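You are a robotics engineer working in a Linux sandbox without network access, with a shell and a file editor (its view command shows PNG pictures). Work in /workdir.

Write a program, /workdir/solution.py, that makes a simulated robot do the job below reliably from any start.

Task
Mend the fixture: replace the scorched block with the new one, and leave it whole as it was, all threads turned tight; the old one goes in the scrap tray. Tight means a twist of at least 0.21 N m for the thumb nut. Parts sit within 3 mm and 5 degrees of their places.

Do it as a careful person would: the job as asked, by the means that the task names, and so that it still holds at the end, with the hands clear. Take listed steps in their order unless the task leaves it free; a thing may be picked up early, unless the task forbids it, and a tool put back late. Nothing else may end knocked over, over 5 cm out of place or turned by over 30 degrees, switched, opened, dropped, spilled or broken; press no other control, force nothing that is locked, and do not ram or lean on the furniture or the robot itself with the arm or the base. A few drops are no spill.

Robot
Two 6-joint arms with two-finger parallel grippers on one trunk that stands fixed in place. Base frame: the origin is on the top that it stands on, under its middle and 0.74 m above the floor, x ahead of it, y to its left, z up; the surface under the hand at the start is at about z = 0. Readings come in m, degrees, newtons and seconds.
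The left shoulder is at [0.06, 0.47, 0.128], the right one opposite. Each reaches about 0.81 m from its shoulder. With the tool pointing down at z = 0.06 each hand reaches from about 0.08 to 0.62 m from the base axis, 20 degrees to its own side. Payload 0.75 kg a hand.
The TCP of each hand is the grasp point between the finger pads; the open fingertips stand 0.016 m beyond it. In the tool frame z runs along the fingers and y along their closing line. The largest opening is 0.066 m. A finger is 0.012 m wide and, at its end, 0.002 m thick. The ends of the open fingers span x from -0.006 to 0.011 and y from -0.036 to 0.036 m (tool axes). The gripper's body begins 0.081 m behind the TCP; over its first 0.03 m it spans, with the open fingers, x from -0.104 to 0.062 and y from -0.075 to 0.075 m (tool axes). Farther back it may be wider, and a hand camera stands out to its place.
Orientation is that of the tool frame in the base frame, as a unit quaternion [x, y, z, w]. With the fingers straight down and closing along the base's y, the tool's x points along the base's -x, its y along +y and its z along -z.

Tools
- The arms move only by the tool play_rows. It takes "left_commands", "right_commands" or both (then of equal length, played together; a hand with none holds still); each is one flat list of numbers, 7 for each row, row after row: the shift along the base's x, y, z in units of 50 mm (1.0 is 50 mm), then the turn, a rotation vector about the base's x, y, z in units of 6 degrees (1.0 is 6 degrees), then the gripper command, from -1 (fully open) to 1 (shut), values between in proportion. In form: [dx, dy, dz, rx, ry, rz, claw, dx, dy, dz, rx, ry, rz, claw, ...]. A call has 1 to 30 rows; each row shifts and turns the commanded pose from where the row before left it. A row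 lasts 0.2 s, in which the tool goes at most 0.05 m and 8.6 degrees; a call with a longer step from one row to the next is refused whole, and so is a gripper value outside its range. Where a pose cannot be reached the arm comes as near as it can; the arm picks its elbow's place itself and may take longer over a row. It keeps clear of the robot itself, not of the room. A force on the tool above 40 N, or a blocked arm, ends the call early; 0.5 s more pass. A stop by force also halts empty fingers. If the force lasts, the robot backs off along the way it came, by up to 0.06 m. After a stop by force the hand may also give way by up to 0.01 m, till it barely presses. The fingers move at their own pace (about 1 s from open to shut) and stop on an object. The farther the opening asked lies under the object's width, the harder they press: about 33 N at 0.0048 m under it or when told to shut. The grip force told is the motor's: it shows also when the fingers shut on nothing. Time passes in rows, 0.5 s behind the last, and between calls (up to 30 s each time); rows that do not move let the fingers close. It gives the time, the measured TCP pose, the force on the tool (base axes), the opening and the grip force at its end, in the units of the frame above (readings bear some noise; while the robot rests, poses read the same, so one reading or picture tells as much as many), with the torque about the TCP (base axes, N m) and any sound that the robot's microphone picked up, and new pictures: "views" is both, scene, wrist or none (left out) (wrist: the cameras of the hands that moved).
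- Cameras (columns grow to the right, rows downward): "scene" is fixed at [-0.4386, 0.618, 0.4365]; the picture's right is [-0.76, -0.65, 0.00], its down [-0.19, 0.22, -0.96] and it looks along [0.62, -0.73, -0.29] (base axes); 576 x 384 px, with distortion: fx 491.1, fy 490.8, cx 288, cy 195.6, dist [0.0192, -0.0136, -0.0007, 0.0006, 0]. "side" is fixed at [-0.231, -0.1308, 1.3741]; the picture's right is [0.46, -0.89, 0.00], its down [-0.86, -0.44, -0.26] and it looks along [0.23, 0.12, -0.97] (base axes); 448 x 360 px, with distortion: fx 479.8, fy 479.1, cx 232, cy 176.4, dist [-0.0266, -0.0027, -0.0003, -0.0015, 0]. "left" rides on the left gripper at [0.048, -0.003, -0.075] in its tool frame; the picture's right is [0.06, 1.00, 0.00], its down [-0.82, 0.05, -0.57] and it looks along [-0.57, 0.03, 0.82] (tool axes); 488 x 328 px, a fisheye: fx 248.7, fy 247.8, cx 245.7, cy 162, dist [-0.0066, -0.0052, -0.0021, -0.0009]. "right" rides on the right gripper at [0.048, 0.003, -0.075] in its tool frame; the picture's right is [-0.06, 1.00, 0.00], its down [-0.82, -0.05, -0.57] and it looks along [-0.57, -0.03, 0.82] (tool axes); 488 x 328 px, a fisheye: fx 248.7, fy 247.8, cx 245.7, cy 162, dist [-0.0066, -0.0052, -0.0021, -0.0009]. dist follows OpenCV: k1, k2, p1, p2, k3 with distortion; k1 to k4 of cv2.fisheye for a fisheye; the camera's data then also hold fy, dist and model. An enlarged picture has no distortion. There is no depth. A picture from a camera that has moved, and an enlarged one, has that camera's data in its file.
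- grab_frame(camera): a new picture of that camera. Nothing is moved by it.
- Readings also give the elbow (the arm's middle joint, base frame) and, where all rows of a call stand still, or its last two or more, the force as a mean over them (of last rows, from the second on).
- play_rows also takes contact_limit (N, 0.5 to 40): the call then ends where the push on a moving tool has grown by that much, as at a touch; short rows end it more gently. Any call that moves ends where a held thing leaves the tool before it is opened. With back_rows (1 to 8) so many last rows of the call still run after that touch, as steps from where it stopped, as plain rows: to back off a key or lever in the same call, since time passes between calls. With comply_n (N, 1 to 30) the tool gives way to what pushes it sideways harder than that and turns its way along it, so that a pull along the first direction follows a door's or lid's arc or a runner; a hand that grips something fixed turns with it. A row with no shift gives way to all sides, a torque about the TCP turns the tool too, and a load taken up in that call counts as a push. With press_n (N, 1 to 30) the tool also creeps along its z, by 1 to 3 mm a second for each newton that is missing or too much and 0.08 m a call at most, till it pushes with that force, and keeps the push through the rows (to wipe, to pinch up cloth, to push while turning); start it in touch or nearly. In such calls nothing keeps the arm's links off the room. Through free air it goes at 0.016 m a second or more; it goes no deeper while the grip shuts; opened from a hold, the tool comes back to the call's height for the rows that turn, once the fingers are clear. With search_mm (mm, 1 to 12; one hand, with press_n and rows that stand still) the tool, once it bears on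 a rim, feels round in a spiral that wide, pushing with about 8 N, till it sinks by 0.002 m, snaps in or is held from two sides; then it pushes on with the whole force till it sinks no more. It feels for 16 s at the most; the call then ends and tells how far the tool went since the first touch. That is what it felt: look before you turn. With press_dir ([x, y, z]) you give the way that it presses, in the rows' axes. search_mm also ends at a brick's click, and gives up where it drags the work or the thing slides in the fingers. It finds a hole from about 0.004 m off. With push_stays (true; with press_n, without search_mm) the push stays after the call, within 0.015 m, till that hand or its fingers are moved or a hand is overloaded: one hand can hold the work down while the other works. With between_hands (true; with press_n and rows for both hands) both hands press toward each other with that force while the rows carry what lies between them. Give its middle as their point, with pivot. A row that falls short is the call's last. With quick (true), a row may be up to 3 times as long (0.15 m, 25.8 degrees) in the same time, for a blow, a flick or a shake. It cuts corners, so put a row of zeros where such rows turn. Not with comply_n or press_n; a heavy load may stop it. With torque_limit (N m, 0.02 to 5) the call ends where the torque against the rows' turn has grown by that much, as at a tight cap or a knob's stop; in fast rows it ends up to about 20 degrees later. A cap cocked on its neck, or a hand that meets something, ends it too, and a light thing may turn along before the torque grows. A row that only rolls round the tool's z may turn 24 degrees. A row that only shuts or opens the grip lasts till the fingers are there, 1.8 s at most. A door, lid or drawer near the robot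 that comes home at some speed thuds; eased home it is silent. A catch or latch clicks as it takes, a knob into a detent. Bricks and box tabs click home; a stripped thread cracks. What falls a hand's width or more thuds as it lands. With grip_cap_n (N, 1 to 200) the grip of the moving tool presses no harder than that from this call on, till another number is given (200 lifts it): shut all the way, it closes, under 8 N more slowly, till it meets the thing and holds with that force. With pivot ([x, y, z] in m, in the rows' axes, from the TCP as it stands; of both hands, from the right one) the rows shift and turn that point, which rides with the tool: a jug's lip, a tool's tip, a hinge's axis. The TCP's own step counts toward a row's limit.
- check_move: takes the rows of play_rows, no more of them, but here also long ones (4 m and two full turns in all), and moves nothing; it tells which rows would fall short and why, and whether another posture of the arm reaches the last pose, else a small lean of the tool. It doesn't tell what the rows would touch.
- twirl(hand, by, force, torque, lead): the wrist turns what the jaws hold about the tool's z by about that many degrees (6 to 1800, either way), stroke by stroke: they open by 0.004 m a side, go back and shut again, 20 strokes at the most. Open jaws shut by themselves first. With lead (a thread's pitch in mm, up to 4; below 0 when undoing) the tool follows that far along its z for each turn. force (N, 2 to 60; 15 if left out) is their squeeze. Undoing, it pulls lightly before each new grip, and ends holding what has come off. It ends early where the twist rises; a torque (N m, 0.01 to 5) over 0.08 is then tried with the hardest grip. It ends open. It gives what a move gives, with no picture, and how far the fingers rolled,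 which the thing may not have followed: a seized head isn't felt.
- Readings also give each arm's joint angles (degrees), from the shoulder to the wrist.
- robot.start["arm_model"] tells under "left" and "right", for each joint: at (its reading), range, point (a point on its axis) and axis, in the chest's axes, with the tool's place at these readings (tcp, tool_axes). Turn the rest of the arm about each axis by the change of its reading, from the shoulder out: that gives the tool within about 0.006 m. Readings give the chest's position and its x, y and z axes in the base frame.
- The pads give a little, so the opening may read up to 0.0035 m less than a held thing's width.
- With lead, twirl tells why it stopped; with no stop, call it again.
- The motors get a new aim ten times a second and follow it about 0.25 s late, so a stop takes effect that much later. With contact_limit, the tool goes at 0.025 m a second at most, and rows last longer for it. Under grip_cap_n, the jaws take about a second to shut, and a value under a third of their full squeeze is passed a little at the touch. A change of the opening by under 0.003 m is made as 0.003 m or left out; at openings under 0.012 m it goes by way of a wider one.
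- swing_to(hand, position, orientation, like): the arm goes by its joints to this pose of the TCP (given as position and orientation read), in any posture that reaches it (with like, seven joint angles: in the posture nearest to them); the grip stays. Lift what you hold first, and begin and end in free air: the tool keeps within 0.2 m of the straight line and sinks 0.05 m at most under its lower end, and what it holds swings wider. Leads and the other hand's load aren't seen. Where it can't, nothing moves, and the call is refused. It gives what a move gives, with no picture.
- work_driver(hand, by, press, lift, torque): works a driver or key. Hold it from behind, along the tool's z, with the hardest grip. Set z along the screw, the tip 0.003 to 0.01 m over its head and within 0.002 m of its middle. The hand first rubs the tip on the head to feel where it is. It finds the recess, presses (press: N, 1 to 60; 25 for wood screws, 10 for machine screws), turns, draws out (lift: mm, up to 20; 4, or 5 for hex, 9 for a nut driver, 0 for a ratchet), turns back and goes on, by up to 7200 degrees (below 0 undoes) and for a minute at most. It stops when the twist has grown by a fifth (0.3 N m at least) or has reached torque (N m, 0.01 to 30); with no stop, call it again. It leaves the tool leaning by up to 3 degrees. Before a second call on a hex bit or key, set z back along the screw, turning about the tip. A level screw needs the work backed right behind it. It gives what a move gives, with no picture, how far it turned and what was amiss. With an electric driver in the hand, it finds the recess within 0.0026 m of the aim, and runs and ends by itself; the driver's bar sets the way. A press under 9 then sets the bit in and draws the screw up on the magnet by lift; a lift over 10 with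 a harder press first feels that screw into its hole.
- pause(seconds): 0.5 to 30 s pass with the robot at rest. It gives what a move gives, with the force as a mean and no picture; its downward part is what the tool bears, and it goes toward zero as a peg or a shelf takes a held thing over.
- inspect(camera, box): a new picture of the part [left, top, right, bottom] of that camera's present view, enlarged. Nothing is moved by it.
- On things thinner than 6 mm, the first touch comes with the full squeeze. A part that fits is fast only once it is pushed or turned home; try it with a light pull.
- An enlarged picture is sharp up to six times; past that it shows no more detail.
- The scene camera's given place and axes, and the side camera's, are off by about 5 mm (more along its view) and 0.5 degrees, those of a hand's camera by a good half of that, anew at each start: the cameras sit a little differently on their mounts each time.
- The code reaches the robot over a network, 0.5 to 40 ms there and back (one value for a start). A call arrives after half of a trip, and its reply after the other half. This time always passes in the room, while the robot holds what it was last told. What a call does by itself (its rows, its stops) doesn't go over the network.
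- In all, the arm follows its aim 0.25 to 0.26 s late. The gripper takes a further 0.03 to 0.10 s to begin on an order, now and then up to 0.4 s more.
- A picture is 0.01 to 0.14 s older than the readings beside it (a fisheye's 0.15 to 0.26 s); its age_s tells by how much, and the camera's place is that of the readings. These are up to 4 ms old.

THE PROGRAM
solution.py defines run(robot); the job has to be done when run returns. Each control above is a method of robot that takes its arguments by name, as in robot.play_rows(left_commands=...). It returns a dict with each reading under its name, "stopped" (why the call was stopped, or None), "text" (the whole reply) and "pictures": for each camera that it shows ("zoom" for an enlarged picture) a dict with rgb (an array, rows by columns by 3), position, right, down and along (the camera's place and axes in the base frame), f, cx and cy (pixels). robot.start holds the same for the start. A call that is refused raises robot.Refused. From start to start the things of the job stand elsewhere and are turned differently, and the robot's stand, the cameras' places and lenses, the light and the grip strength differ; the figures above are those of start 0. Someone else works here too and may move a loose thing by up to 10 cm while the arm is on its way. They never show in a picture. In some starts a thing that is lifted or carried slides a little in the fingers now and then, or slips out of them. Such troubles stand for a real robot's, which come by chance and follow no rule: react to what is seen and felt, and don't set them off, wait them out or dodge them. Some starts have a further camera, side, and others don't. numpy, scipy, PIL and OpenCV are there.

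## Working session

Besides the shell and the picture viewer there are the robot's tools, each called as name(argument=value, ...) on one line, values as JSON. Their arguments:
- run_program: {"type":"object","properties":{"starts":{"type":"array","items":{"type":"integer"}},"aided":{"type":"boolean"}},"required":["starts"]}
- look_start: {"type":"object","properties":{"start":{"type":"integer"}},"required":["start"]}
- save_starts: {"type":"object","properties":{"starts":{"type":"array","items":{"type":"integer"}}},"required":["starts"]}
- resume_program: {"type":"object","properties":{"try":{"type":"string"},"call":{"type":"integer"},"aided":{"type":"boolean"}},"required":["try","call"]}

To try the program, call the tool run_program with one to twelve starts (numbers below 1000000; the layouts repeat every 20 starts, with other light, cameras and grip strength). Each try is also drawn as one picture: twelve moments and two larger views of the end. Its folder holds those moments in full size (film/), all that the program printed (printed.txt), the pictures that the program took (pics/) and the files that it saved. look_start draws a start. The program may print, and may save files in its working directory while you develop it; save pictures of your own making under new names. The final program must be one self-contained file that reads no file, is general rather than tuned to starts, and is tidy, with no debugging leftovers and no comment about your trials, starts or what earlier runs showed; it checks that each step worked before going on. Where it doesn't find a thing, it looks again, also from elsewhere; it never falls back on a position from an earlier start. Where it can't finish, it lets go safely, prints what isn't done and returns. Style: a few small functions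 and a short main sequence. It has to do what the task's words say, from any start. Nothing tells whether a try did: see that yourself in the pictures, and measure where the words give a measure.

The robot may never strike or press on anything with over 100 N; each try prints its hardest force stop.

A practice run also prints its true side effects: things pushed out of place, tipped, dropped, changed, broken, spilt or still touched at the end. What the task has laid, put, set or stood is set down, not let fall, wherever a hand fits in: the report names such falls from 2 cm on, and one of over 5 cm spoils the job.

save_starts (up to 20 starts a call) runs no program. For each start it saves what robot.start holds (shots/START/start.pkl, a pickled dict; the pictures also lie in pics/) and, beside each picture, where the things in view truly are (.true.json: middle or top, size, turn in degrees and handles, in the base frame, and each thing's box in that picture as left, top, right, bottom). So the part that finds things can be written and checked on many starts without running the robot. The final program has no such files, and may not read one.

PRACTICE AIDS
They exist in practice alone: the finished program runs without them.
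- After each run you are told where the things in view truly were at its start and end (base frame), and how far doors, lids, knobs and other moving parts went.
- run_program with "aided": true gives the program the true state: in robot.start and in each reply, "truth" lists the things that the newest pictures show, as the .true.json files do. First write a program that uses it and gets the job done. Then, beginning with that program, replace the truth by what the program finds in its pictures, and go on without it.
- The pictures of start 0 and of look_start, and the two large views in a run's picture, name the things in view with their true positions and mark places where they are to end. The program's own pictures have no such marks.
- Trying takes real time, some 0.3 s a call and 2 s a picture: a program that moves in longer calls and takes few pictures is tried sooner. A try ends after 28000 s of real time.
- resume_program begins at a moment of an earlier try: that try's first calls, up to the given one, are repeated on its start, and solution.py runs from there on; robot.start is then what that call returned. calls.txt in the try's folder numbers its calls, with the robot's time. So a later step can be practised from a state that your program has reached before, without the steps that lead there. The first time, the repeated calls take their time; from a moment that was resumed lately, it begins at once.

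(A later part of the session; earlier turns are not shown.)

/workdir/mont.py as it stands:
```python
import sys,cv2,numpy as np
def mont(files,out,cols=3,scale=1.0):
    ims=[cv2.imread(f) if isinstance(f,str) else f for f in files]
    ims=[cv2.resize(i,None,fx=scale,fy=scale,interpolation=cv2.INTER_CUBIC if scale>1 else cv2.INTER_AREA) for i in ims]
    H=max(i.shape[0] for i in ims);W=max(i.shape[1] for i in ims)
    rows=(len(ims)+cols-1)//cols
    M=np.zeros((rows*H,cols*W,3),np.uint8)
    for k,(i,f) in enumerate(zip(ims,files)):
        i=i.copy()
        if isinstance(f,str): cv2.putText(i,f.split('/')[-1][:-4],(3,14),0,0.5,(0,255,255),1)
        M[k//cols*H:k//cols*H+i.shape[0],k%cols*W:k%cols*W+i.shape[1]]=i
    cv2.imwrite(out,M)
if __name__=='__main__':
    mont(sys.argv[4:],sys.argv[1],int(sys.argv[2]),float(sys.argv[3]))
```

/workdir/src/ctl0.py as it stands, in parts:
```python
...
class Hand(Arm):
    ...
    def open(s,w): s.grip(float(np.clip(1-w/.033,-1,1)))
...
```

run_program(starts=[100,109,115,101,103,105], aided=true)

```text
start 100: the program ran to its end; ended at 1247 s after 1011 calls; force stops 0; side effects: none; picture: runs/010_start100/film.png
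truly, at the start (base frame, m): new block middle [0.186, 0.297, 0.016], turned 119.0 degrees; nest plate middle [0.17, 0.01, 0.073], turned -90.0 degrees; pressure bridge middle [0.17, 0.01, 0.099], turned -90.0 degrees; spacer sleeve middle [0.17, 0.078, 0.09], turned -90.0 degrees; thrust collar middle [0.17, 0.078, 0.121], turned -90.0 degrees; spacer sleeve middle [0.17, -0.058, 0.09], turned -90.0 degrees; thrust collar middle [0.17, -0.058, 0.121], turned -90.0 degrees; thumb nut middle [0.17, 0.078, 0.134], turned -90.0 degrees; thumb nut middle [0.17, -0.058, 0.134], turned -90.0 degrees; scorched block middle [0.17, 0.01, 0.06], turned -90.0 degrees; scrap bin top [0.103, -0.264, 0.004], turned -92.0 degrees; leaflet middle [0.473, -0.043, 0.133], turned -90.0 degrees; scrap tray middle [0.103, -0.264, 0.023], turned -92.0 degrees
truly, at the end (base frame, m): new block middle [0.17, 0.01, 0.06], turned 90.0 degrees; nest plate middle [0.17, 0.009, 0.073], turned -90.0 degrees; pressure bridge middle [0.171, 0.01, 0.099], turned -90.0 degrees; spacer sleeve middle [0.17, 0.078, 0.09], turned -90.0 degrees; thrust collar middle [0.17, 0.078, 0.121], turned -90.0 degrees; spacer sleeve middle [0.17, -0.058, 0.09], turned -90.0 degrees; thrust collar middle [0.17, -0.058, 0.121], turned -90.0 degrees; thumb nut middle [0.17, 0.078, 0.134], turned 14.0 degrees; thumb nut middle [0.17, -0.058, 0.134], turned 7.0 degrees; scorched block middle [0.102, -0.26, 0.02], turned -2.0 degrees; scrap bin top [0.103, -0.264, 0.004], turned -92.0 degrees; scrap tray middle [0.103, -0.264, 0.023], turned -92.0 degrees
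real 1940 s

start 109: the program ran to its end; ended at 526 s after 381 calls; force stops 2, the hardest at 57 N; side effects: none; picture: runs/010_start109/film.png
truly, at the start (base frame, m): new block middle [0.276, 0.12, 0.016], turned -103.0 degrees; nest plate middle [0.22, -0.09, 0.073], turned -90.0 degrees; pressure bridge middle [0.22, -0.09, 0.099], turned -90.0 degrees; spacer sleeve middle [0.22, -0.022, 0.09], turned -90.0 degrees; thrust collar middle [0.22, -0.022, 0.121], turned -90.0 degrees; spacer sleeve middle [0.22, -0.158, 0.09], turned -90.0 degrees; thrust collar middle [0.22, -0.158, 0.121], turned -90.0 degrees; thumb nut middle [0.22, -0.022, 0.134], turned -90.0 degrees; thumb nut middle [0.22, -0.158, 0.134], turned -90.0 degrees; scorched block middle [0.22, -0.09, 0.06], turned -90.0 degrees; scrap bin top [0.298, -0.377, 0.004], turned -120.0 degrees; scrap tray middle [0.298, -0.377, 0.023], turned -120.0 degrees
truly, at the end (base frame, m): new block middle [0.276, 0.12, 0.016], turned -103.0 degrees; nest plate middle [0.123, -0.143, 0.007], turned -90.0 degrees; pressure bridge middle [-0.031, -0.185, 0.018], turned -89.0 degrees; spacer sleeve middle [0.188, 0.194, 0.015], turned -89.0 degrees; thrust collar middle [0.078, 0.152, 0.005], turned -90.0 degrees; spacer sleeve middle [0.171, -0.304, 0.015], turned -89.0 degrees; thrust collar middle [0.101, -0.244, 0.005], turned -89.0 degrees; thumb nut middle [0.169, 0.121, 0.009], turned 0.0 degrees; thumb nut middle [0.071, -0.164, 0.009], turned 93.0 degrees; scorched block middle [0.22, -0.09, 0.061], turned -90.0 degrees; scrap bin top [0.298, -0.377, 0.004], turned -120.0 degrees; scrap tray middle [0.298, -0.377, 0.023], turned -120.0 degrees
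Trying again: the right arm was stopped (stopped in row 4 (right hand): the held thing left the tool; the commanded pose is now the measured one)
Trying again: the right arm was stopped (stopped in row 3 (right hand): the force on the tool passed its limit at 57 N (the readings are from after the stop); the commanded pose is now the measured one)
Trying again: the right arm was stopped (stopped in row 4 (right hand): the force on the tool passed its limit at 40 N (the readings are from after the stop); the commanded pose is now the measured one)
Not done: too many mishaps with the plate
real 796 s

start 115: the program ran to its end; ended at 559 s after 392 calls; force stops 0; side effects: tf scorched was dropped, not set down; picture: runs/010_start115/film.png
truly, at the start (base frame, m): new block middle [0.34, 0.11, 0.016], turned -55.0 degrees; nest plate middle [0.27, -0.04, 0.073], turned -90.0 degrees; pressure bridge middle [0.27, -0.04, 0.099], turned -90.0 degrees; spacer sleeve middle [0.27, 0.028, 0.09], turned -90.0 degrees; thrust collar middle [0.27, 0.028, 0.121], turned -90.0 degrees; spacer sleeve middle [0.27, -0.108, 0.09], turned -90.0 degrees; thrust collar middle [0.27, -0.108, 0.121], turned -90.0 degrees; thumb nut middle [0.27, 0.028, 0.134], turned -90.0 degrees; thumb nut middle [0.27, -0.108, 0.134], turned -90.0 degrees; scorched block middle [0.27, -0.04, 0.06], turned -90.0 degrees; scrap bin top [0.242, -0.33, 0.004], turned -72.0 degrees; scrap tray middle [0.242, -0.33, 0.023], turned -72.0 degrees; leaflet middle [0.562, 0.0, 0.133], turned -76.0 degrees
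truly, at the end (base frame, m): new block middle [0.34, 0.11, 0.016], turned -55.0 degrees; nest plate middle [-0.072, -0.15, 0.007], turned -90.0 degrees; pressure bridge middle [0.018, -0.171, 0.018], turned -90.0 degrees; spacer sleeve middle [0.132, 0.154, 0.015], turned -90.0 degrees; thrust collar middle [0.222, 0.172, 0.005], turned -92.0 degrees; spacer sleeve middle [0.139, -0.203, 0.015], turned -91.0 degrees; thrust collar middle [0.129, -0.144, 0.005], turned -91.0 degrees; thumb nut middle [0.121, 0.084, 0.009], turned 32.0 degrees; thumb nut middle [0.12, -0.074, 0.009], turned 94.0 degrees; scorched block middle [0.209, -0.228, 0.023], turned -162.0 degrees; scrap bin top [0.239, -0.324, 0.004], turned -72.0 degrees; scrap tray middle [0.239, -0.324, 0.023], turned -72.0 degrees
Trying again: the right arm was stopped (stopped in row 10 (right hand): the held thing left the tool; the commanded pose is now the measured one)
Trying again: the fingers have missed the scorched block
Trying again: the scorched block is not where it was
Not done: too many mishaps with the scorched block
real 866 s

start 101: the program ran to its end; ended at 1042 s after 854 calls; force stops 0; side effects: none; picture: runs/010_start101/film.png
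truly, at the start (base frame, m): new block middle [0.173, 0.275, 0.016], turned 63.0 degrees; nest plate middle [0.22, 0.06, 0.073], turned -90.0 degrees; pressure bridge middle [0.22, 0.06, 0.099], turned -90.0 degrees; spacer sleeve middle [0.22, 0.128, 0.09], turned -90.0 degrees; thrust collar middle [0.22, 0.128, 0.121], turned -90.0 degrees; thrust collar middle [0.22, -0.008, 0.121], turned -90.0 degrees; thumb nut middle [0.22, 0.128, 0.134], turned -90.0 degrees; thumb nut middle [0.22, -0.008, 0.134], turned -90.0 degrees; scorched block middle [0.22, 0.06, 0.06], turned -90.0 degrees; scrap bin top [0.194, -0.243, 0.004], turned -109.0 degrees; leaflet middle [0.507, 0.207, 0.133], turned -82.0 degrees; scrap tray middle [0.194, -0.243, 0.023], turned -109.0 degrees
truly, at the end (base frame, m): new block middle [0.22, 0.06, 0.061], turned 90.0 degrees; nest plate middle [0.221, 0.059, 0.074], turned -90.0 degrees; pressure bridge middle [0.22, 0.059, 0.123], turned -90.0 degrees; spacer sleeve middle [0.22, 0.128, 0.09], turned -90.0 degrees; thrust collar middle [0.22, 0.127, 0.122], turned -90.0 degrees; thrust collar middle [0.22, -0.007, 0.122], turned -90.0 degrees; thumb nut middle [0.073, 0.16, 0.009], turned 38.0 degrees; thumb nut middle [0.22, -0.008, 0.139], turned 78.0 degrees; scorched block middle [0.198, -0.235, 0.02], turned -18.0 degrees; scrap bin top [0.194, -0.243, 0.004], turned -109.0 degrees; scrap tray middle [0.194, -0.243, 0.023], turned -109.0 degrees; leaflet middle [0.507, 0.207, 0.133], turned -82.0 degrees
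Trying again: the left arm was stopped (stopped in row 7 (left hand): the held thing left the tool; the commanded pose is now the measured one)
CRASH .r, name)(**k); s.n += 1; s.t = o.get('t', s.t)
           ~~~~~~~~~~~~^^
Refused: row 1 steps farther than a row can; nothing moved

real 1575 s

start 103: the program ran to its end; ended at 1690 s after 1484 calls; force stops 1, the hardest at 46 N; side effects: none; picture: runs/010_start103/film.png
truly, at the start (base frame, m): new block middle [0.2, 0.246, 0.016], turned -132.0 degrees; nest plate middle [0.17, 0.01, 0.073], turned -90.0 degrees; pressure bridge middle [0.17, 0.01, 0.099], turned -90.0 degrees; spacer sleeve middle [0.17, 0.078, 0.09], turned -90.0 degrees; thrust collar middle [0.17, 0.078, 0.121], turned -90.0 degrees; spacer sleeve middle [0.17, -0.058, 0.09], turned -90.0 degrees; thrust collar middle [0.17, -0.058, 0.121], turned -90.0 degrees; thumb nut middle [0.17, 0.078, 0.134], turned -90.0 degrees; thumb nut middle [0.17, -0.058, 0.134], turned -90.0 degrees; scorched block middle [0.17, 0.01, 0.06], turned -90.0 degrees; scrap bin top [0.183, -0.284, 0.004], turned -64.0 degrees; leaflet middle [0.396, 0.111, 0.133], turned -102.0 degrees; scrap tray middle [0.183, -0.284, 0.023], turned -64.0 degrees
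truly, at the end (base frame, m): new block middle [0.17, 0.01, 0.06], turned -90.0 degrees; nest plate middle [0.171, 0.009, 0.073], turned -90.0 degrees; pressure bridge middle [0.17, 0.01, 0.099], turned -90.0 degrees; spacer sleeve middle [0.17, 0.078, 0.09], turned -90.0 degrees; thrust collar middle [0.171, 0.078, 0.121], turned -91.0 degrees; spacer sleeve middle [0.17, -0.058, 0.09], turned -90.0 degrees; thrust collar middle [0.171, -0.058, 0.121], turned -94.0 degrees; thumb nut middle [0.17, 0.078, 0.134], turned -31.0 degrees; thumb nut middle [0.17, -0.058, 0.134], turned 5.0 degrees; scorched block middle [0.183, -0.281, 0.02], turned -154.0 degrees; scrap bin top [0.183, -0.283, 0.004], turned -64.0 degrees; scrap tray middle [0.183, -0.283, 0.023], turned -64.0 degrees; leaflet middle [0.396, 0.111, 0.133], turned -102.0 degrees
Trying again: the sleeve is not where it was
Trying again: a nut does not get tight
Trying again: a nut does not get tight
real 2821 s

start 105: the program ran to its end; ended at 1282 s after 997 calls; force stops 0; side effects: none; picture: runs/010_start105/film.png
truly, at the start (base frame, m): new block middle [0.243, 0.146, 0.016], turned -104.0 degrees; nest plate middle [0.17, 0.01, 0.073], turned -90.0 degrees; pressure bridge middle [0.17, 0.01, 0.099], turned -90.0 degrees; spacer sleeve middle [0.17, 0.078, 0.09], turned -90.0 degrees; thrust collar middle [0.17, 0.078, 0.121], turned -90.0 degrees; spacer sleeve middle [0.17, -0.058, 0.09], turned -90.0 degrees; thrust collar middle [0.17, -0.058, 0.121], turned -90.0 degrees; thumb nut middle [0.17, 0.078, 0.134], turned -90.0 degrees; thumb nut middle [0.17, -0.058, 0.134], turned -90.0 degrees; scorched block middle [0.17, 0.01, 0.06], turned -90.0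 degrees; scrap bin top [0.134, -0.25, 0.004], turned -122.0 degrees; leaflet middle [0.461, 0.009, 0.133], turned -77.0 degrees; scrap tray middle [0.134, -0.25, 0.023], turned -122.0 degrees
truly, at the end (base frame, m): new block middle [0.17, 0.01, 0.06], turned -90.0 degrees; nest plate middle [0.17, 0.01, 0.073], turned -90.0 degrees; pressure bridge middle [0.17, 0.01, 0.099], turned -90.0 degrees; spacer sleeve middle [0.17, 0.078, 0.09], turned -91.0 degrees; thrust collar middle [0.17, 0.078, 0.121], turned -90.0 degrees; spacer sleeve middle [0.17, -0.058, 0.09], turned -90.0 degrees; thrust collar middle [0.17, -0.058, 0.121], turned -90.0 degrees; thumb nut middle [0.17, 0.078, 0.134], turned -42.0 degrees; thumb nut middle [0.17, -0.058, 0.134], turned -22.0 degrees; scorched block middle [0.133, -0.244, 0.02], turned -32.0 degrees; scrap bin top [0.134, -0.25, 0.004], turned -122.0 degrees; scrap tray middle [0.134, -0.25, 0.023], turned -122.0 degrees
Trying again: the fingers have missed the nut
Trying again: the fingers have missed the nut
real 2014 s
```

```bash
cd /workdir; for s in 100 105; do echo == $s; grep "LOWERED\|MISHAP" runs/010_start$s/out.txt | cut -c1-100; done; n=$(grep -m1 "== tighten" runs/010_start100/out.txt | awk '{print $1}'); awk -v n=$n '$1>=n' runs/010_start100/out.txt | grep "stroke\|snug\|STOPPED\|TEXT\|SEATED" | cut -c1-170
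```

```text
== 100
 376   519 LOWERED new block 0 0.7 -6.8
 436   580 LOWERED plate 0 0.3 -72.4
 492   639 LOWERED sleeve 0 -1.5 -66.2
 552   700 LOWERED sleeve 0 -2.2 -66.9
 593   744 LOWERED bridge 0 0.3 -34.4
 631   783 LOWERED collar 0 -0.8 -23.5
 670   825 LOWERED collar 0 -0.9 -23.6
 701   856 LOWERED nut 0 0.1 -5.6
 898  1091 LOWERED nut 0 1.0 -4.7
== 105
 387   543 LOWERED new block 0 0.2 -7.3
 442   600 LOWERED plate 0 5.0 -67.7
 452   608 LOWERED plate 1 0.2 -72.5
 513   672 LOWERED sleeve 0 -1.5 -66.2
 570   730 LOWERED sleeve 0 -1.9 -66.6
 613   774 LOWERED bridge 0 1.2 -33.5
 654   815 LOWERED collar 0 -1.0 -23.7
 696   860 LOWERED collar 0 -0.5 -23.2
 727   891 LOWERED nut 0 -0.0 -5.7
 827  1040 LOWERED nut 0 0.6 -5.1
 957  1224 MISHAP the fingers have missed the nut
 971  1245 MISHAP the fingers have missed the nut
 706   860 SEATED nut True [-0.4 -0.   8.2] 0.97
 711   871 STOPPED stopped in row 13 (right hand): the torque grew by the amount asked; the commanded pose is now the measured one | stopped in row 13 (right hand): the t
 711   871 stroke 1 8.2 0.0296 -0.05 [-0.9 -0.5 27.6] stopped in row 13 (right hand): the torque grew by the amount asked; the commanded pose is now the measured one 73.3
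 711   871 ===== snug right nut
 713   872    snug 73.5 [0.06, 0.08, 0.03] 0.0296 
 714   873    snug 75.1 [0.07, 0.07, 0.04] 0.0296 
 715   874    snug 76.7 [0.04, 0.02, 0.05] 0.0296 
 716   875    snug 78.3 [-0.04, 0.07, 0.03] 0.0296 
 717   876    snug 79.8 [0.0, 0.08, 0.07] 0.0296 
 718   877    snug 81.3 [0.08, 0.05, 0.03] 0.0296 
 719   878    snug 82.9 [0.08, 0.06, 0.04] 0.0296 
 720   879    snug 84.2 [0.06, 0.1, 0.03] 0.0296 
 721   880    snug 85.9 [0.08, 0.04, 0.06] 0.0296 
 722   881    snug 87.3 [0.19, 0.07, 0.03] 0.0296 
 723   882    snug 88.8 [0.24, 0.04, 0.04] 0.0296 
 724   883    snug 90.6 [0.05, 0.05, 0.04] 0.0296 
 725   884    snug 91.9 [0.03, 0.05, 0.08] 0.0296 
 726   885    snug 93.4 [0.04, 0.05, 0.04] 0.0296 
 727   886    snug 95.2 [0.06, 0.07, 0.04] 0.0296 
 728   886    snug 96.4 [-0.08, 0.15, 0.01] 0.0296 
 729   887    snug 98.0 [0.06, 0.03, 0.03] 0.0296 
 730   888    snug 99.5 [0.05, 0.13, 0.05] 0.0296 
 731   889    snug 101.1 [0.03, 0.09, 0.07] 0.0296 
 732   890    snug 102.6 [0.09, 0.1, 0.04] 0.0296 
 744   904 STOPPED stopped in row 3 (right hand): the held thing left the tool; the commanded pose is now the measured one | stopped in row 3 (right hand): the held thing
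 744   904 stroke 2 7.2 0.0 0.02 [ 1.   0.2 45.6] stopped in row 3 (right hand): the held thing left the tool; the commanded pose is now the measured one -130.61468267669
 744   904 ===== snug right nut
 746   906    snug -129.6 [-0.11, 0.01, 0.02] 0.0 
 747   907    snug -128.1 [0.14, 0.01, -0.02] 0.0 
 748   908    snug -126.6 [0.12, 0.03, -0.02] 0.0 
 749   908    snug -124.8 [0.1, 0.01, 0.01] 0.0 
 750   910    snug -123.6 [-0.14, -0.05, 0.03] 0.0 
 751   910    snug -122.0 [-0.17, 0.01, 0.0] 0.0 
 752   911    snug -120.3 [-0.01, 0.02, 0.0] 0.0 
 753   912    snug -118.8 [-0.02, 0.02, 0.0] 0.0 
 754   913    snug -117.1 [-0.07, 0.03, 0.02] 0.0 
 755   914    snug -115.7 [-0.04, 0.06, -0.03] 0.0 
 756   915    snug -114.3 [-0.12, 0.02, 0.04] 0.0 
 757   916    snug -112.7 [0.0, 0.02, 0.03] 0.0 
 758   917    snug -111.2 [-0.15, -0.02, 0.02] 0.0 
 759   918    snug -109.7 [0.15, -0.02, 0.02] 0.0 
 760   919    snug -108.2 [-0.13, 0.02, 0.01] 0.0 
 761   920    snug -106.7 [-0.02, 0.0, 0.02] 0.0 
 762   921    snug -105.1 [-0.08, -0.02, -0.03] 0.0 
 763   922    snug -103.4 [-0.09, 0.06, 0.03] 0.0 
 764   923    snug -102.0 [0.15, -0.03, 0.0] 0.0 
 765   924    snug -100.6 [-0.05, 0.06, -0.01] 0.0 
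 777   936 STOPPED stopped in row 4 (right hand): the torque grew by the amount asked; the commanded pose is now the measured one | stopped in row 4 (right hand): the tor
 777   936 stroke 3 7.1 0.0296 -0.03 [ 0.1 -0.3 32.3] stopped in row 4 (right hand): the torque grew by the amount asked; the commanded pose is now the measured one -144.
 777   936 ===== snug right nut
 779   937    snug -143.6 [-0.27, -0.11, 0.06] 0.0296 
 780   938    snug -142.0 [-0.3, -0.07, 0.04] 0.0296 
 781   939    snug -140.9 [-0.28, -0.12, 0.05] 0.0296 
 782   940    snug -139.3 [-0.28, -0.06, 0.03] 0.0296 
 783   941    snug -137.7 [-0.34, -0.12, 0.02] 0.0296 
 784   942    snug -136.2 [-0.25, -0.12, 0.08] 0.0296 
 785   943    snug -134.6 [-0.17, -0.1, 0.03] 0.0296 
 786   944    snug -132.8 [-0.37, 0.07, 0.06] 0.0296 
 787   945    snug -131.8 [-0.12, -0.07, 0.05] 0.0296 
 788   946    snug -130.3 [-0.05, -0.08, 0.07] 0.0296 
 789   947    snug -128.6 [0.01, -0.01, 0.04] 0.0296 
 790   948    snug -126.6 [0.29, 0.08, 0.04] 0.0296 
 791   949    snug -125.6 [0.1, -0.03, 0.03] 0.0296 
 792   950    snug -123.4 [0.31, 0.13, 0.01] 0.0296 
 793   950    snug -122.5 [0.08, -0.04, 0.08] 0.0296 
 794   951    snug -120.6 [0.28, 0.07, 0.04] 0.0296 
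 795   952    snug -119.5 [0.15, -0.07, 0.0] 0.0296 
 796   953    snug -117.9 [0.09, -0.07, 0.04] 0.0296 
 797   954    snug -115.9 [0.3, 0.05, 0.05] 0.0296 
 798   955    snug -114.9 [0.06, -0.02, 0.05] 0.0296 
 810   970 stroke 4 7.2 0.0296 0.08 [ 0.4  0.4 29.1] None 154.35010549943237
 819   984 stroke 5 7.1 0.0308 0.06 [ 0.3  0.5 27.7] None 153.89786108929857
 827   997 stroke 6 6.2 0.0298 0.01 [ 0.2  1.  28.3] None 153.9411468733767
 835  1010 stroke 7 5.4 0.03 0.03 [-0.2  0.4 26.5] None 154.37011125174877
 843  1024 stroke 8 4.3 0.0304 0.03 [-0.1  1.4 25.8] None 154.132557442782
 851  1038 stroke 9 3.3 0.0296 0.05 [-0.4  1.3 24.1] None 154.07686244263746
 859  1050 STOPPED stopped in row 9 (right hand): the torque grew by the amount asked; the commanded pose is now the measured one | stopped in row 9 (right hand): the tor
 859  1050 stroke 10 2.3 0.028 -0.5 [-1.4 -8.9 23.9] stopped in row 9 (right hand): the torque grew by the amount asked; the commanded pose is now the measured one -5.366
 859  1050 ===== snug right nut
 861  1051    snug -6.1 [-0.16, 0.29, -0.1] 0.0278 
 862  1052    snug -6.1 [-0.13, 0.02, 0.1] 0.0278 
 863  1053    snug -5.9 [-0.06, 0.1, 0.27] 0.0278 
 864  1054    snug -5.5 [-0.14, 0.23, 0.45] 0.0278 
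 903  1095 SEATED nut True [-0.5  1.4  9.6] 1.00
 910  1106 stroke 1 9.6 0.03 0.04 [ 1.3  0.5 28.5] None -154.10976998505816
 918  1119 stroke 2 8.8 0.0302 0.05 [ 0.8 -0.1 27.3] None -153.79866219040588
 927  1133 stroke 3 7.4 0.0296 0.04 [ 0.3  0.8 26.3] None -154.02325131155425
 935  1146 stroke 4 6.6 0.0308 0.05 [ 0.8 -0.5 26.9] None -154.15179246763057
 943  1158 stroke 5 5.5 0.0296 0.05 [-0.1  0.4 25.3] None -153.79099432582734
 951  1171 stroke 6 4.2 0.0308 0.0 [ 0.5 -0.5 25. ] None -154.27876548334882
 959  1186 STOPPED stopped in row 16 (left hand): the torque grew by the amount asked; the commanded pose is now the measured one | stopped in row 16 (left hand): the tor
 959  1186 stroke 7 1.2 0.0296 -0.08 [ 0.1  0.4 20.9] stopped in row 16 (left hand): the torque grew by the amount asked; the commanded pose is now the measured one 76.51
 959  1186 ===== snug left nut
 961  1188    snug 75.6 [-0.17, -0.12, 0.06] 0.0296 
 962  1189    snug 74.0 [-0.16, -0.07, 0.02] 0.0296 
 963  1190    snug 72.3 [-0.23, -0.07, 0.06] 0.0296 
 964  1191    snug 71.2 [-0.22, -0.09, 0.05] 0.0296 
 965  1192    snug 69.8 [-0.14, -0.04, 0.07] 0.0296 
 966  1193    snug 68.0 [-0.23, -0.11, 0.05] 0.0296 
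 967  1194    snug 66.5 [-0.2, -0.1, 0.05] 0.0296 
 968  1195    snug 65.1 [-0.14, -0.12, 0.03] 0.0296 
 969  1196    snug 63.7 [-0.18, -0.12, 0.06] 0.0296 
 970  1196    snug 62.3 [-0.22, -0.1, 0.08] 0.0296 
 971  1197    snug 60.3 [-0.11, -0.15, 0.02] 0.0296 
 972  1198    snug 58.9 [-0.22, -0.09, 0.03] 0.0296 
 973  1199    snug 57.4 [-0.28, -0.04, 0.1] 0.0296 
 974  1200    snug 56.1 [-0.24, -0.09, 0.08] 0.0296 
 975  1201    snug 54.4 [-0.21, -0.16, 0.07] 0.0296 
 976  1202    snug 53.0 [-0.26, -0.07, 0.05] 0.0296 
 977  1203    snug 51.5 [-0.27, -0.09, 0.06] 0.0296 
 978  1204    snug 50.1 [-0.17, -0.12, 0.05] 0.0296 
 979  1205    snug 48.3 [-0.22, -0.11, 0.06] 0.0296 
 980  1206    snug 46.9 [-0.27, -0.09, 0.06] 0.0296 
 993  1229 STOPPED stopped in row 11 (left hand): the torque grew by the amount asked; the commanded pose is now the measured one | stopped in row 11 (left hand): the tor
 993  1229 stroke 8 1.1 0.0296 -0.18 [ 1.   0.3 28.4] stopped in row 11 (left hand): the torque grew by the amount asked; the commanded pose is now the measured one -78.4
 993  1229 ===== snug left nut
 995  1230    snug -78.4 [0.09, -0.02, 0.09] 0.0296 
 996  1231    snug -78.8 [-0.13, -0.08, 0.25] 0.0296 
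 997  1232    snug -80.2 [0.06, -0.04, 0.31] 0.0296 
 998  1233    snug -81.7 [0.13, 0.0, 0.32] 0.0296 
 999  1234    snug -83.2 [0.25, 0.01, 0.26] 0.0296 
1000  1235    snug -84.6 [0.11, -0.04, 0.3] 0.0296 
1001  1236    snug -86.1 [0.11, -0.05, 0.34] 0.0296 
1002  1237    snug -87.5 [0.14, -0.04, 0.35] 0.0296 
1003  1238    snug -88.8 [0.07, -0.09, 0.35] 0.0296 
1004  1239    snug -90.3 [0.13, -0.01, 0.35] 0.0296 
1005  1240    snug -92.1 [0.2, -0.02, 0.39] 0.0296 
1011  1247 TEXT taken
```

```bash
cd /workdir && f=runs/010_start100/out.txt; awk '($1>=733 && $1<=744)||($1>=836 && $1<=860)||($1>=952 && $1<=959)||($1>=981&&$1<=993)' $f | cut -c1-130; python3 mont.py tmp/m.png 4 .9 $(for n in 706 735 838 854 954 983; do ls runs/010_start100/d0$n.jpg; done) runs/010_start100/s1011.jpg
```

```text
 735   892  look right 0.90 [-0.3  0.9 -0.3] [-0.1 -0.3  0.2]
 735   892  measure nut 0.99 moved [-0.1  0.2 -1. ] [0.1 0.1 0. ] at [167.2 -52.1 133.2]
 738   898    glide [  0.8  -3.5 -14.3] miss [-1.1  2.2  6.4] z 160.6 F [-0.4, -2.3, 0.1]
 739   899    glide [ 1.1 -2.2 -6.4] miss [-0.9  2.2  9.2] z 163.4 F [1.2, 7.3, -0.1]
 740   900    glide [ 0.9 -2.2 -9.2] miss [-0.9  2.1  9.3] z 163.5 F [1.0, 5.9, 0.9]
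 741   900    glide [ 0.9 -2.1 -9.3] miss [-0.9  2.   9.3] z 163.5 F [0.9, 6.1, 1.0]
 742   902    glide [ 0.9 -2.  -9.3] miss [-0.5  2.  10. ] z 164.2 F [1.4, 6.8, 0.4]
 744   904 STOPPED stopped in row 3 (right hand): the held thing left the tool; the commanded pose is now the measured one | stopp
 744   904 stroke 2 7.2 0.0 0.02 [ 1.   0.2 45.6] stopped in row 3 (right hand): the held thing left the tool; the commanded pose 
 744   904 ===== snug right nut
 838  1012  look right 0.83 [-0.3  0.2  0.5] [-0.4 -0.2  0.1]
 838  1012  measure nut 0.94 moved [-0.2 -0.4 -1.1] [0. 0. 0.] at [167.1 -52.7 130.3]
 841  1018    glide [ 1.3 -4.1  1.9] miss [0.  0.6 1.5] z 152.7 F [1.7, 6.3, 0.8]
 843  1024 stroke 8 4.3 0.0304 0.03 [-0.1  1.4 25.8] None 154.132557442782
 846  1026  look right 0.85 [-0.2  0.2  0.5] [-0.3 -0.3  0.1]
 846  1026  measure nut 0.96 moved [-0.2 -0.3 -1. ] [ 0.1 -0.  -0. ] at [167.1 -52.6 129.3]
 849  1031    glide [ 2.3 -2.6  2.8] miss [0.6 1.1 1. ] z 151.2 F [1.4, 4.3, 0.0]
 851  1038 stroke 9 3.3 0.0296 0.05 [-0.4  1.3 24.1] None 154.07686244263746
 854  1040  look right 0.84 [-0.2  0.2  0.5] [-0.4 -0.2  0. ]
 854  1040  measure nut 0.92 moved [-0.3 -0.4 -0.9] [-0.  0.  0.] at [167.  -52.7 128.3]
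 857  1046    glide [ 2.  -3.2  3. ] miss [-0.4  0.8  0.7] z 150.1 F [1.6, 5.6, 1.5]
 859  1050 STOPPED stopped in row 9 (right hand): the torque grew by the amount asked; the commanded pose is now the measured one 
 859  1050 stroke 10 2.3 0.028 -0.5 [-1.4 -8.9 23.9] stopped in row 9 (right hand): the torque grew by the amount asked; the comma
 859  1050 ===== snug right nut
 954  1173  look left 0.80 [-0.2  0.2 -2.1] [ 0.2 -0.4  0.1]
 954  1173  measure nut 0.88 moved [-0.4  0.6 -2.9] [-0.3 -0.1  0. ] at [167.8  84.3 127.2]
 957  1179    glide [-0.6  0.9 -3. ] miss [-0.7  0.   0.2] z 148.4 F [-0.4, -1.2, 1.7]
 959  1186 STOPPED stopped in row 16 (left hand): the torque grew by the amount asked; the commanded pose is now the measured one 
 959  1186 stroke 7 1.2 0.0296 -0.08 [ 0.1  0.4 20.9] stopped in row 16 (left hand): the torque grew by the amount asked; the comm
 959  1186 ===== snug left nut
 983  1208  look left 0.93 [-0.8  0.1 -1. ] [-0.  -0.4 -0. ]
 983  1208  measure nut 0.94 moved [-0.2  0.  -0.2] [0.  0.2 0. ] at [167.9  83.7 127.1]
 986  1212    glide [ 1.9  0.3 -5.5] miss [-1.  -0.3  7.6] z 155.6 F [2.2, -4.1, -1.2]
 987  1213    glide [ 1.   0.3 -7.6] miss [-1.3 -0.9  7.2] z 155.3 F [0.5, -3.1, 2.0]
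 988  1214    glide [ 1.3  0.9 -7.2] miss [-1.5 -0.9  7.1] z 155.1 F [-1.1, 0.0, 1.4]
 989  1215    glide [ 1.5  0.9 -7.1] miss [-0.8 -0.6  6.7] z 154.7 F [0.9, -2.1, 1.8]
 990  1216    glide [ 0.8  0.6 -6.7] miss [-0.7 -0.6  6.7] z 154.7 F [0.7, 0.0, 1.7]
 993  1229 STOPPED stopped in row 11 (left hand): the torque grew by the amount asked; the commanded pose is now the measured one 
 993  1229 stroke 8 1.1 0.0296 -0.18 [ 1.   0.3 28.4] stopped in row 11 (left hand): the torque grew by the amount asked; the comm
 993  1229 ===== snug left nut
```

View /workdir/tmp/m.png

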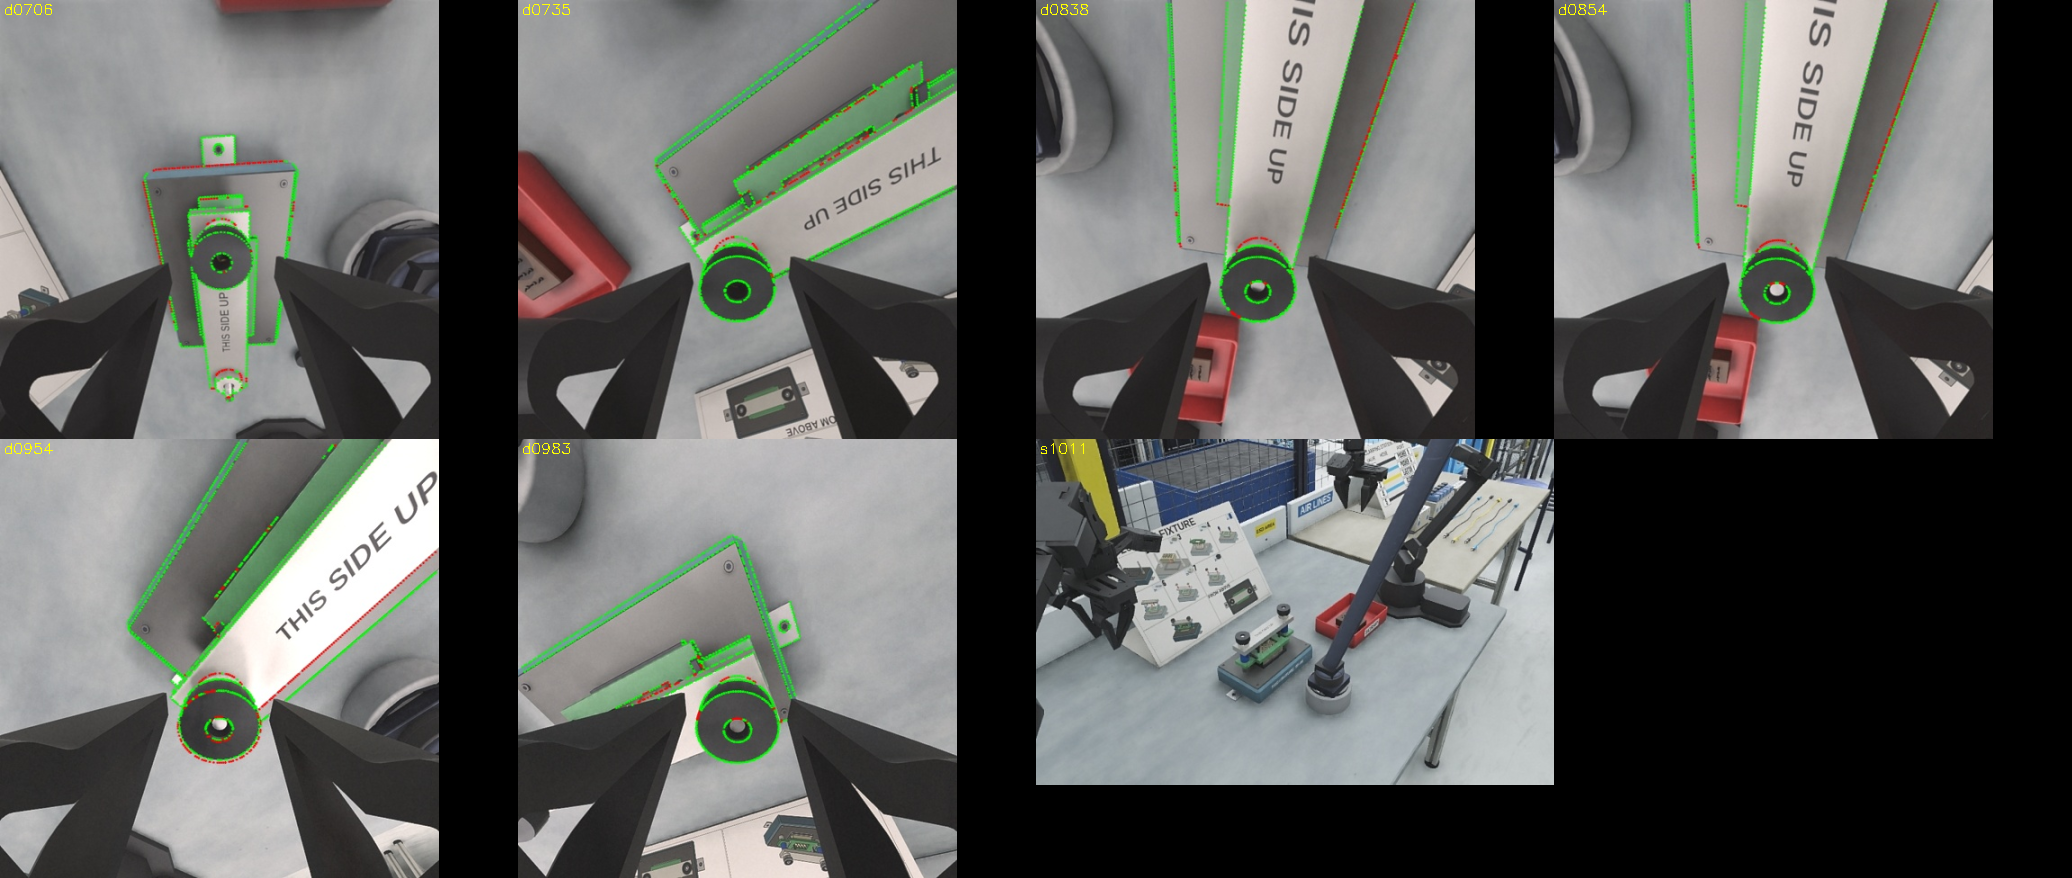

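```bash
cd /workdir && cat > t14.py <<'E'
import sys,re
for r in sys.argv[1:]:
    print(r); on=False; sn=[]
    for l in open(f'runs/{r}/out.txt'):
        if '== tighten' in l: on=True
        if not on: continue
        m=re.search(r'  snug (\S+) \[.*, (\S+)\] ',l)
        if m: sn.append((float(m[1]),float(m[2]))); continue
        if sn: print('      snug',sn if max(t for a,t in sn)>.15 else (sn[0][0],sn[-1][0])); sn=[]
        if 'stroke' in l or '== tighten' in l or 'MISHAP' in l or 'SEATED' in l: print(re.sub(r'stopped in row \d+ \(\w+ hand\): the|by the amount.*one|the commanded.*one','',l.rstrip())[:110])
E
python3 t14.py 010_start105 010_start103
```

```text
010_start105
 732   896 ===== tighten right nut
 737   907 stroke 1 7.6 0.0294 0.04 [ 0.3  0.5 27.3] None 154.38808303845505
 745   920 stroke 2 7.6 0.0307 0.03 [ 0.1 -0.8 26.6] None 154.43376673579635
 753   933 stroke 3 7.1 0.0299 0.04 [ 0.3  0.1 26.1] None 154.23764835089904
 761   945 stroke 4 6.2 0.0304 0.03 [-0.1 -0.4 25.6] None 154.42677228977416
 769   957 stroke 5 5.1 0.0304 0.06 [ 0.  -0.5 25.5] None 154.3107136601371
 777   971 stroke 6 4.4 0.0296 0.04 [-0.2  0.5 25. ] None 154.6343211280572
 786   986 stroke 7 3.1 0.0307 0.06 [-0.3  0.2 23. ] None 154.2177555691265
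 795  1004 stroke 8 2.0 0.0265 0.07 [-5.8 -9.1 22. ]  torque grew  18.591865544479173
      snug [(18.3, 0.27), (18.4, 0.51)]
 832  1044 SEATED nut True [-0.5  1.1  9.4] 0.99
 832  1044 ===== tighten left nut
 837  1055 stroke 1 9.4 0.0294 -0.03 [ 1.9  1.2 28.5]  torque grew  -112.79828891552208
      snug (-113.6, -142.3)
 870  1091 stroke 2 8.8 0.0299 0.06 [ 0.6 -0.  34.5] None -154.6564598455535
 882  1107 stroke 3 8.0 0.0299 0.02 [ 0.6  0.  30.7] None -154.3293072882319
 891  1120 stroke 4 7.0 0.0307 0.04 [ 0.1  0.3 28.4] None -154.64688237968335
 899  1133 stroke 5 5.6 0.0294 0.01 [-0.1  0.6 25.5] None -154.48258877442734
 907  1146 stroke 6 4.5 0.0307 0.01 [-0.1  0.3 23.8] None -154.52976628725847
 916  1167 stroke 7 1.4 0.0294 0.13 [-0.6  0.9 22.4] None -153.8953110692442
 925  1187 stroke 8 0.8 0.0 0.0 [-25.9   4.9  20.5]  held thing left the tool;  -127.73866664693827
      snug (-128.8, -157.8)
 957  1224 MISHAP the fingers have missed the nut
 963  1234 SEATED nut True [-0.5  0.7  2.1] 0.99
 963  1234 ===== tighten left nut
 971  1245 MISHAP the fingers have missed the nut
 978  1256 SEATED nut True [-0.5  0.8  2.1] 0.99
 978  1256 ===== tighten left nut
 987  1270 stroke 1 2.1 0.0286 -0.18 [-7.5 -3.1 21.9]  torque grew  101.40033789769849
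      snug [(102.6, 0.08), (102.5, 0.29), (102.3, 0.5)]
010_start103
 757   911 ===== tighten right nut
 762   920 stroke 1 7.9 0.0299 -0.04 [-1.4 -1.4 28. ]  torque grew  30.463169212411042
      snug (31.5, 59.9)
 795   953 stroke 2 7.3 0.0 0.03 [-1.6 -1.4 43.9]  held thing left the tool;  -130.48421140289
      snug (-128.8, -100.1)
 828   985 stroke 3 7.3 0.0295 -0.02 [-0.4 -0.5 33.5]  torque grew  -137.5625411489848
      snug (-136.6, -107.9)
 861  1018 stroke 4 7.1 0.03 0.0 [ 0.1  0.5 28. ] None 154.03612894156888
 870  1032 stroke 5 7.0 0.03 0.02 [-0.1  1.2 27.3] None 153.78250508383962
 878  1044 stroke 6 6.2 0.0308 0.02 [ 0.1  1.  28.5] None 153.7927340720843
 886  1056 stroke 7 5.2 0.0295 -0.03 [-0.1  0.4 27.3]  torque grew  40.88124683089596
      snug (42.0, 70.7)
 919  1088 stroke 8 2.9 0.0303 0.0 [-0.3  0.1 26.2]  torque grew  -141.48375607658446
      snug (-141.1, -112.1)
 949  1116 stroke 9 2.9 0.0308 -0.02 [-0.5 -0.6 25.1]  torque grew  -149.66905597127885
      snug (-148.3, -119.7)
 978  1143 stroke 10 2.9 0.0308 -0.01 [-0.7 -0.2 24.9]  torque grew  -130.62001420946754
      snug (-129.8, -100.6)
1007  1173 stroke 11 2.7 0.0298 0.07 [ 0.4 -0.  23.5] None 153.83576589022968
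1015  1186 stroke 12 2.5 0.0309 -0.01 [ 0.6  0.4 24.4]  torque grew  75.94834911101727
      snug (77.3, 105.9)
1048  1218 stroke 13 1.0 0.0308 -0.02 [-1.2 -0.6 24.5]  torque grew  -154.07953771464034
      snug (-153.4, -124.3)
1072  1239 MISHAP a nut does not get tight
1078  1248 SEATED nut True [-0.5  0.1  0.5] 1.00
1078  1248 ===== tighten right nut
1084  1255 stroke 1 0.5 0.0309 -0.02 [-0.4 -0.2 22. ]  torque grew  -154.8531311635889
      snug (-154.0, -125.4)
1116  1288 stroke 2 0.6 0.0295 -0.19 [-2.   1.2 21.3]  torque grew  -78.36232764348992
      snug [(-78.5, 0.14), (-78.4, 0.41)]
1152  1326 SEATED nut True [-0.3  0.7  7.9] 0.98
1152  1326 ===== tighten left nut
1157  1336 stroke 1 7.9 0.0295 -0.06 [-2.3  2.5 27.3]  torque grew  34.67754482525859
      snug (33.7, 4.8)
1190  1370 stroke 2 7.6 0.0295 -0.04 [ 0.9  1.  33.7]  torque grew  -98.018016074732
      snug (-99.4, -128.3)
1223  1404 stroke 3 7.4 0.0296 -0.03 [ 0.2 -1.1 31.4]  torque grew  152.48226735179244
      snug (151.7, 122.8)
1256  1435 stroke 4 6.8 0.0299 -0.04 [-0.4 -0.2 29.2]  torque grew  148.13616812199277
      snug (146.9, 118.5)
1285  1464 stroke 5 6.3 0.0297 0.02 [ 0.9 -0.7 27.4] None -153.8661524217933
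1294  1479 stroke 6 6.2 0.0309 0.02 [ 0.1 -0.2 26.9] None -153.90676749602713
1302  1492 stroke 7 4.2 0.0295 0.05 [ 0.7 -0.4 25.5] None -154.2660379932895
1310  1505 stroke 8 4.1 0.0309 -0.06 [ 0.5 -0.2 25.8]  torque grew  -99.54976759566956
      snug (-100.7, -129.4)
1339  1534 stroke 9 3.2 0.031 -0.03 [ 0.6 -1.  25. ]  torque grew  152.76346278482694
      snug (152.0, 123.1)
1368  1563 stroke 10 2.7 0.0307 0.04 [-0.5  0.4 23.6] None -153.6408352292609
1380  1577 stroke 11 1.0 0.0297 0.0 [-0.  -0.2 20.5]  torque grew  152.66930765735822
      snug (151.3, 122.5)
1410  1607 stroke 12 0.7 0.0302 -0.11 [ 0.1 -0.3 21.8]  torque grew  104.61941965015234
      snug [(104.7, 0.13), (103.2, 0.13), (101.5, 0.14), (100.0, 0.14), (98.4, 0.13), (97.2, 0.17), (95.7, 0.18), (94.0, 0.19), (92.6, 0.15), (91.4, 0.17), (89.6, 0.2), (88.3, 0.19), (86.5, 0.21), (85.2, 0.26), (83.7, 0.23), (82.1, 0.22), (81.1, 0.2), (79.5, 0.21), (78.0, 0.24), (76.7, 0.28)]
1439  1640 stroke 13 0.1 0.0164 -0.05 [-7.4 16.3 21.9]  force on the tool passed its limit at 46 N (the readin
      snug (2.9, 2.9)
      snug (1.4, 1.4)
      snug (-0.1, -0.1)
      snug (-1.4, -1.4)
      snug (-2.8, -2.8)
      snug (-4.3, -4.3)
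      snug (-6.1, -6.1)
      snug (-7.1, -7.1)
      snug (-8.9, -8.9)
      snug (-10.4, -10.4)
      snug (-12.1, -12.1)
      snug (-13.3, -13.3)
      snug (-15.1, -15.1)
      snug (-16.3, -16.3)
      snug (-17.7, -17.7)
      snug (-19.6, -19.6)
      snug (-21.1, -21.1)
      snug (-22.8, -22.8)
      snug (-23.7, -23.7)
      snug (-25.3, -25.3)
1463  1662 MISHAP a nut does not get tight
1469  1668 SEATED nut True [-0.3  0.6  0.6] 0.98
1469  1668 ===== tighten left nut
1474  1676 stroke 1 0.6 0.0296 -0.1 [-0.1  0.1 20.5]  torque grew  147.15564542381097
      snug (147.2, 147.2)
      snug [(147.0, 0.3)]
      snug [(146.5, 0.51)]
```

```bash
cd /workdir && for s in 109 115 101 103; do echo == $s; grep -B7 -A3 -m1 MISHAP runs/010_start$s/out.txt | grep -v "truth\|TEXT" | cut -c1-130; done; grep "truth nest" runs/010_start109/out.txt;  grep "truth scorch" runs/010_start115/out.txt; grep "truth press\|truth nest" runs/010_start101/out.txt; grep -m2 "truth spacer" runs/010_start103/out.txt
```

```text
== 109
 335   467    glide [ 0.   0.  90.2] miss [-1.1 -0.6 -1.4] z 173.6 F [0.6, 0.7, -2.4]
 337   468  measure plate 0.84 moved [-0.  -0.6 -2.8] [-0.5  0.2  0.1] at [220.2 -84.9 154.3]
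 337   468    grasp [ 0.6  0.  19.8] [-0.5 -0.2] 0.0552
 337   468 ===== picked right plate
 337   468 free_place [  40. -260.    0.] -0.012499036644370291
 338   471 STOPPED stopped in row 4 (right hand): the held thing left the tool; the commanded pose is now the measured one | stopp
 338   471    glide [-180.2 -175.3    3.7] miss [110.9 107.7  -3.4] z 174.4 F [-1.0, -1.0, -0.9]
 338   471 MISHAP the right arm was stopped (stopped in row 4 (right hand): the held thing left the tool; the commanded pose is no
 338   471 ===== mishap right plate
== 115
 341   479    glide [ 0.  0. 18.] miss [-0.7 -0.9 -0.5] z 90.6 F [0.5, 0.9, -4.5]
 342   481    glide [-49.4 -14.5  94.4] miss [-1.3 -0.6 -0.4] z 184.6 F [0.6, 0.1, -3.2]
 344   482  measure scorched block 0.97 moved [ 0.1 -1.  -7. ] [-2.3 -0.  -0. ] at [218.7 -60.5 151.1]
 344   482    grasp [ 1.1 -0.1 34. ] [-2.3 -0. ] 0.0451
 344   482 ===== picked right scorched block
 345   485 STOPPED stopped in row 10 (right hand): the held thing left the tool; the commanded pose is now the measured one | hear
 345   485    glide [  26.7 -275.2    6.9] miss [-6.9 65.2 -0.7] z 191.3 F [0.1, 0.5, 0.6]
 345   485 MISHAP the right arm was stopped (stopped in row 10 (right hand): the held thing left the tool; the commanded pose is n
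 345   485 ===== mishap right scorched block
== 101
 599   765  measure bridge 1.00 moved [-0.  -0.  -0.8] [-0.7  0.4 -0.1] at [-41.5 177.8  -2.7]
 600   766    glide [  1.    0.9 -56. ] miss [-0.8 -1.2  0.9] z 62.3 F [-1.0, -0.9, 1.7]
 602   767  measure bridge 0.99 moved [0.7 0.4 0.5] [-0.6  0.2  0.1] at [-40.8 178.1  -2.2]
 603   769    glide [  1.3   1.4 -25.2] miss [-1.1 -1.4  0.9] z 37.7 F [0.0, -1.2, 1.9]
 604   770    glide [ 1.1  1.4 -0.9] miss [-0.2 -1.1  0.4] z 37.3 F [-2.0, -2.8, -2.2]
 606   773 STOPPED stopped in row 7 (left hand): the held thing left the tool; the commanded pose is now the measured one | stoppe
 606   773    glide [  0.    0.  159.8] miss [ -1.4  -0.6 -31.6] z 165.4 F [-0.4, 0.2, -3.6]
 606   773 MISHAP the left arm was stopped (stopped in row 7 (left hand): the held thing left the tool; the commanded pose is now 
 606   773 ===== mishap left bridge
== 103
 443   589    glide [ 0.   0.  75.8] miss [-0.4  1.9  2.2] z 190.2 F [0.9, -1.1, -1.5]
 444   592    glide [ -1.4 337.6 109.8] miss [ 0.  -2.  -0.9] z 299.1 F [1.2, -2.1, 1.1]
 445   594    glide [-150.   123.  -110.6] miss [-0.8 -0.6 -2.2] z 185.8 F [0.5, -2.5, -1.0]
 446   596    glide [  0.8   0.6 -77. ] miss [0.6 1.4 0. ] z 108.8 F [-0.1, -0.1, 2.0]
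 448   597  measure sleeve 0.85 moved [ 0.1 -0.1 -0.2] [-0.4  0.4  0. ] at [  19.5 -228.8   -1.3]
 449   598    glide [ -0.5  -1.4 -55. ] miss [ 0.9  2.3 -1.4] z 52.2 F [-0.3, 0.9, 1.5]
 451   600  measure sleeve 0.00 moved [0. 0. 0.] [0. 0. 0.] at [  19.5 -228.8   -1.3]
 451   600 MISHAP the sleeve is not where it was
 451   600 ===== mishap right sleeve
 339   471     truth nest plate [0.123, -0.143, 0.007] -90.0 0 [0.0, 0.013]
 357   493     truth nest plate [0.123, -0.143, 0.007] -90.0 0 [0.0, 0.013]
 372   513     truth nest plate [0.123, -0.143, 0.007] -90.0 0 [0.0, 0.013]
 381   526     truth nest plate [0.123, -0.143, 0.007] -90.0 0 [0.0, 0.013]
 346   485     truth scorched block [0.203, -0.213, 0.023] -162.0 90 [0.0, 0.046]
 369   519     truth scorched block [0.209, -0.228, 0.023] -162.0 90 [0.0, 0.046]
 383   545     truth scorched block [0.209, -0.228, 0.023] -162.0 90 [0.0, 0.046]
 392   559     truth scorched block [0.209, -0.228, 0.023] -162.0 90 [0.0, 0.046]
 607   773     truth nest plate [0.22, 0.059, 0.074] -90.0 0 [0.067, 0.08]
 607   773     truth pressure bridge [-0.118, 0.206, 0.018] -104.0 180 [0.0, 0.036]
 452   600     truth spacer sleeve [0.108, 0.309, 0.015] -90.0 0 [0.0, 0.03]
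 452   600     truth spacer sleeve [0.005, -0.172, 0.015] -90.0 0 [0.0, 0.03]
```

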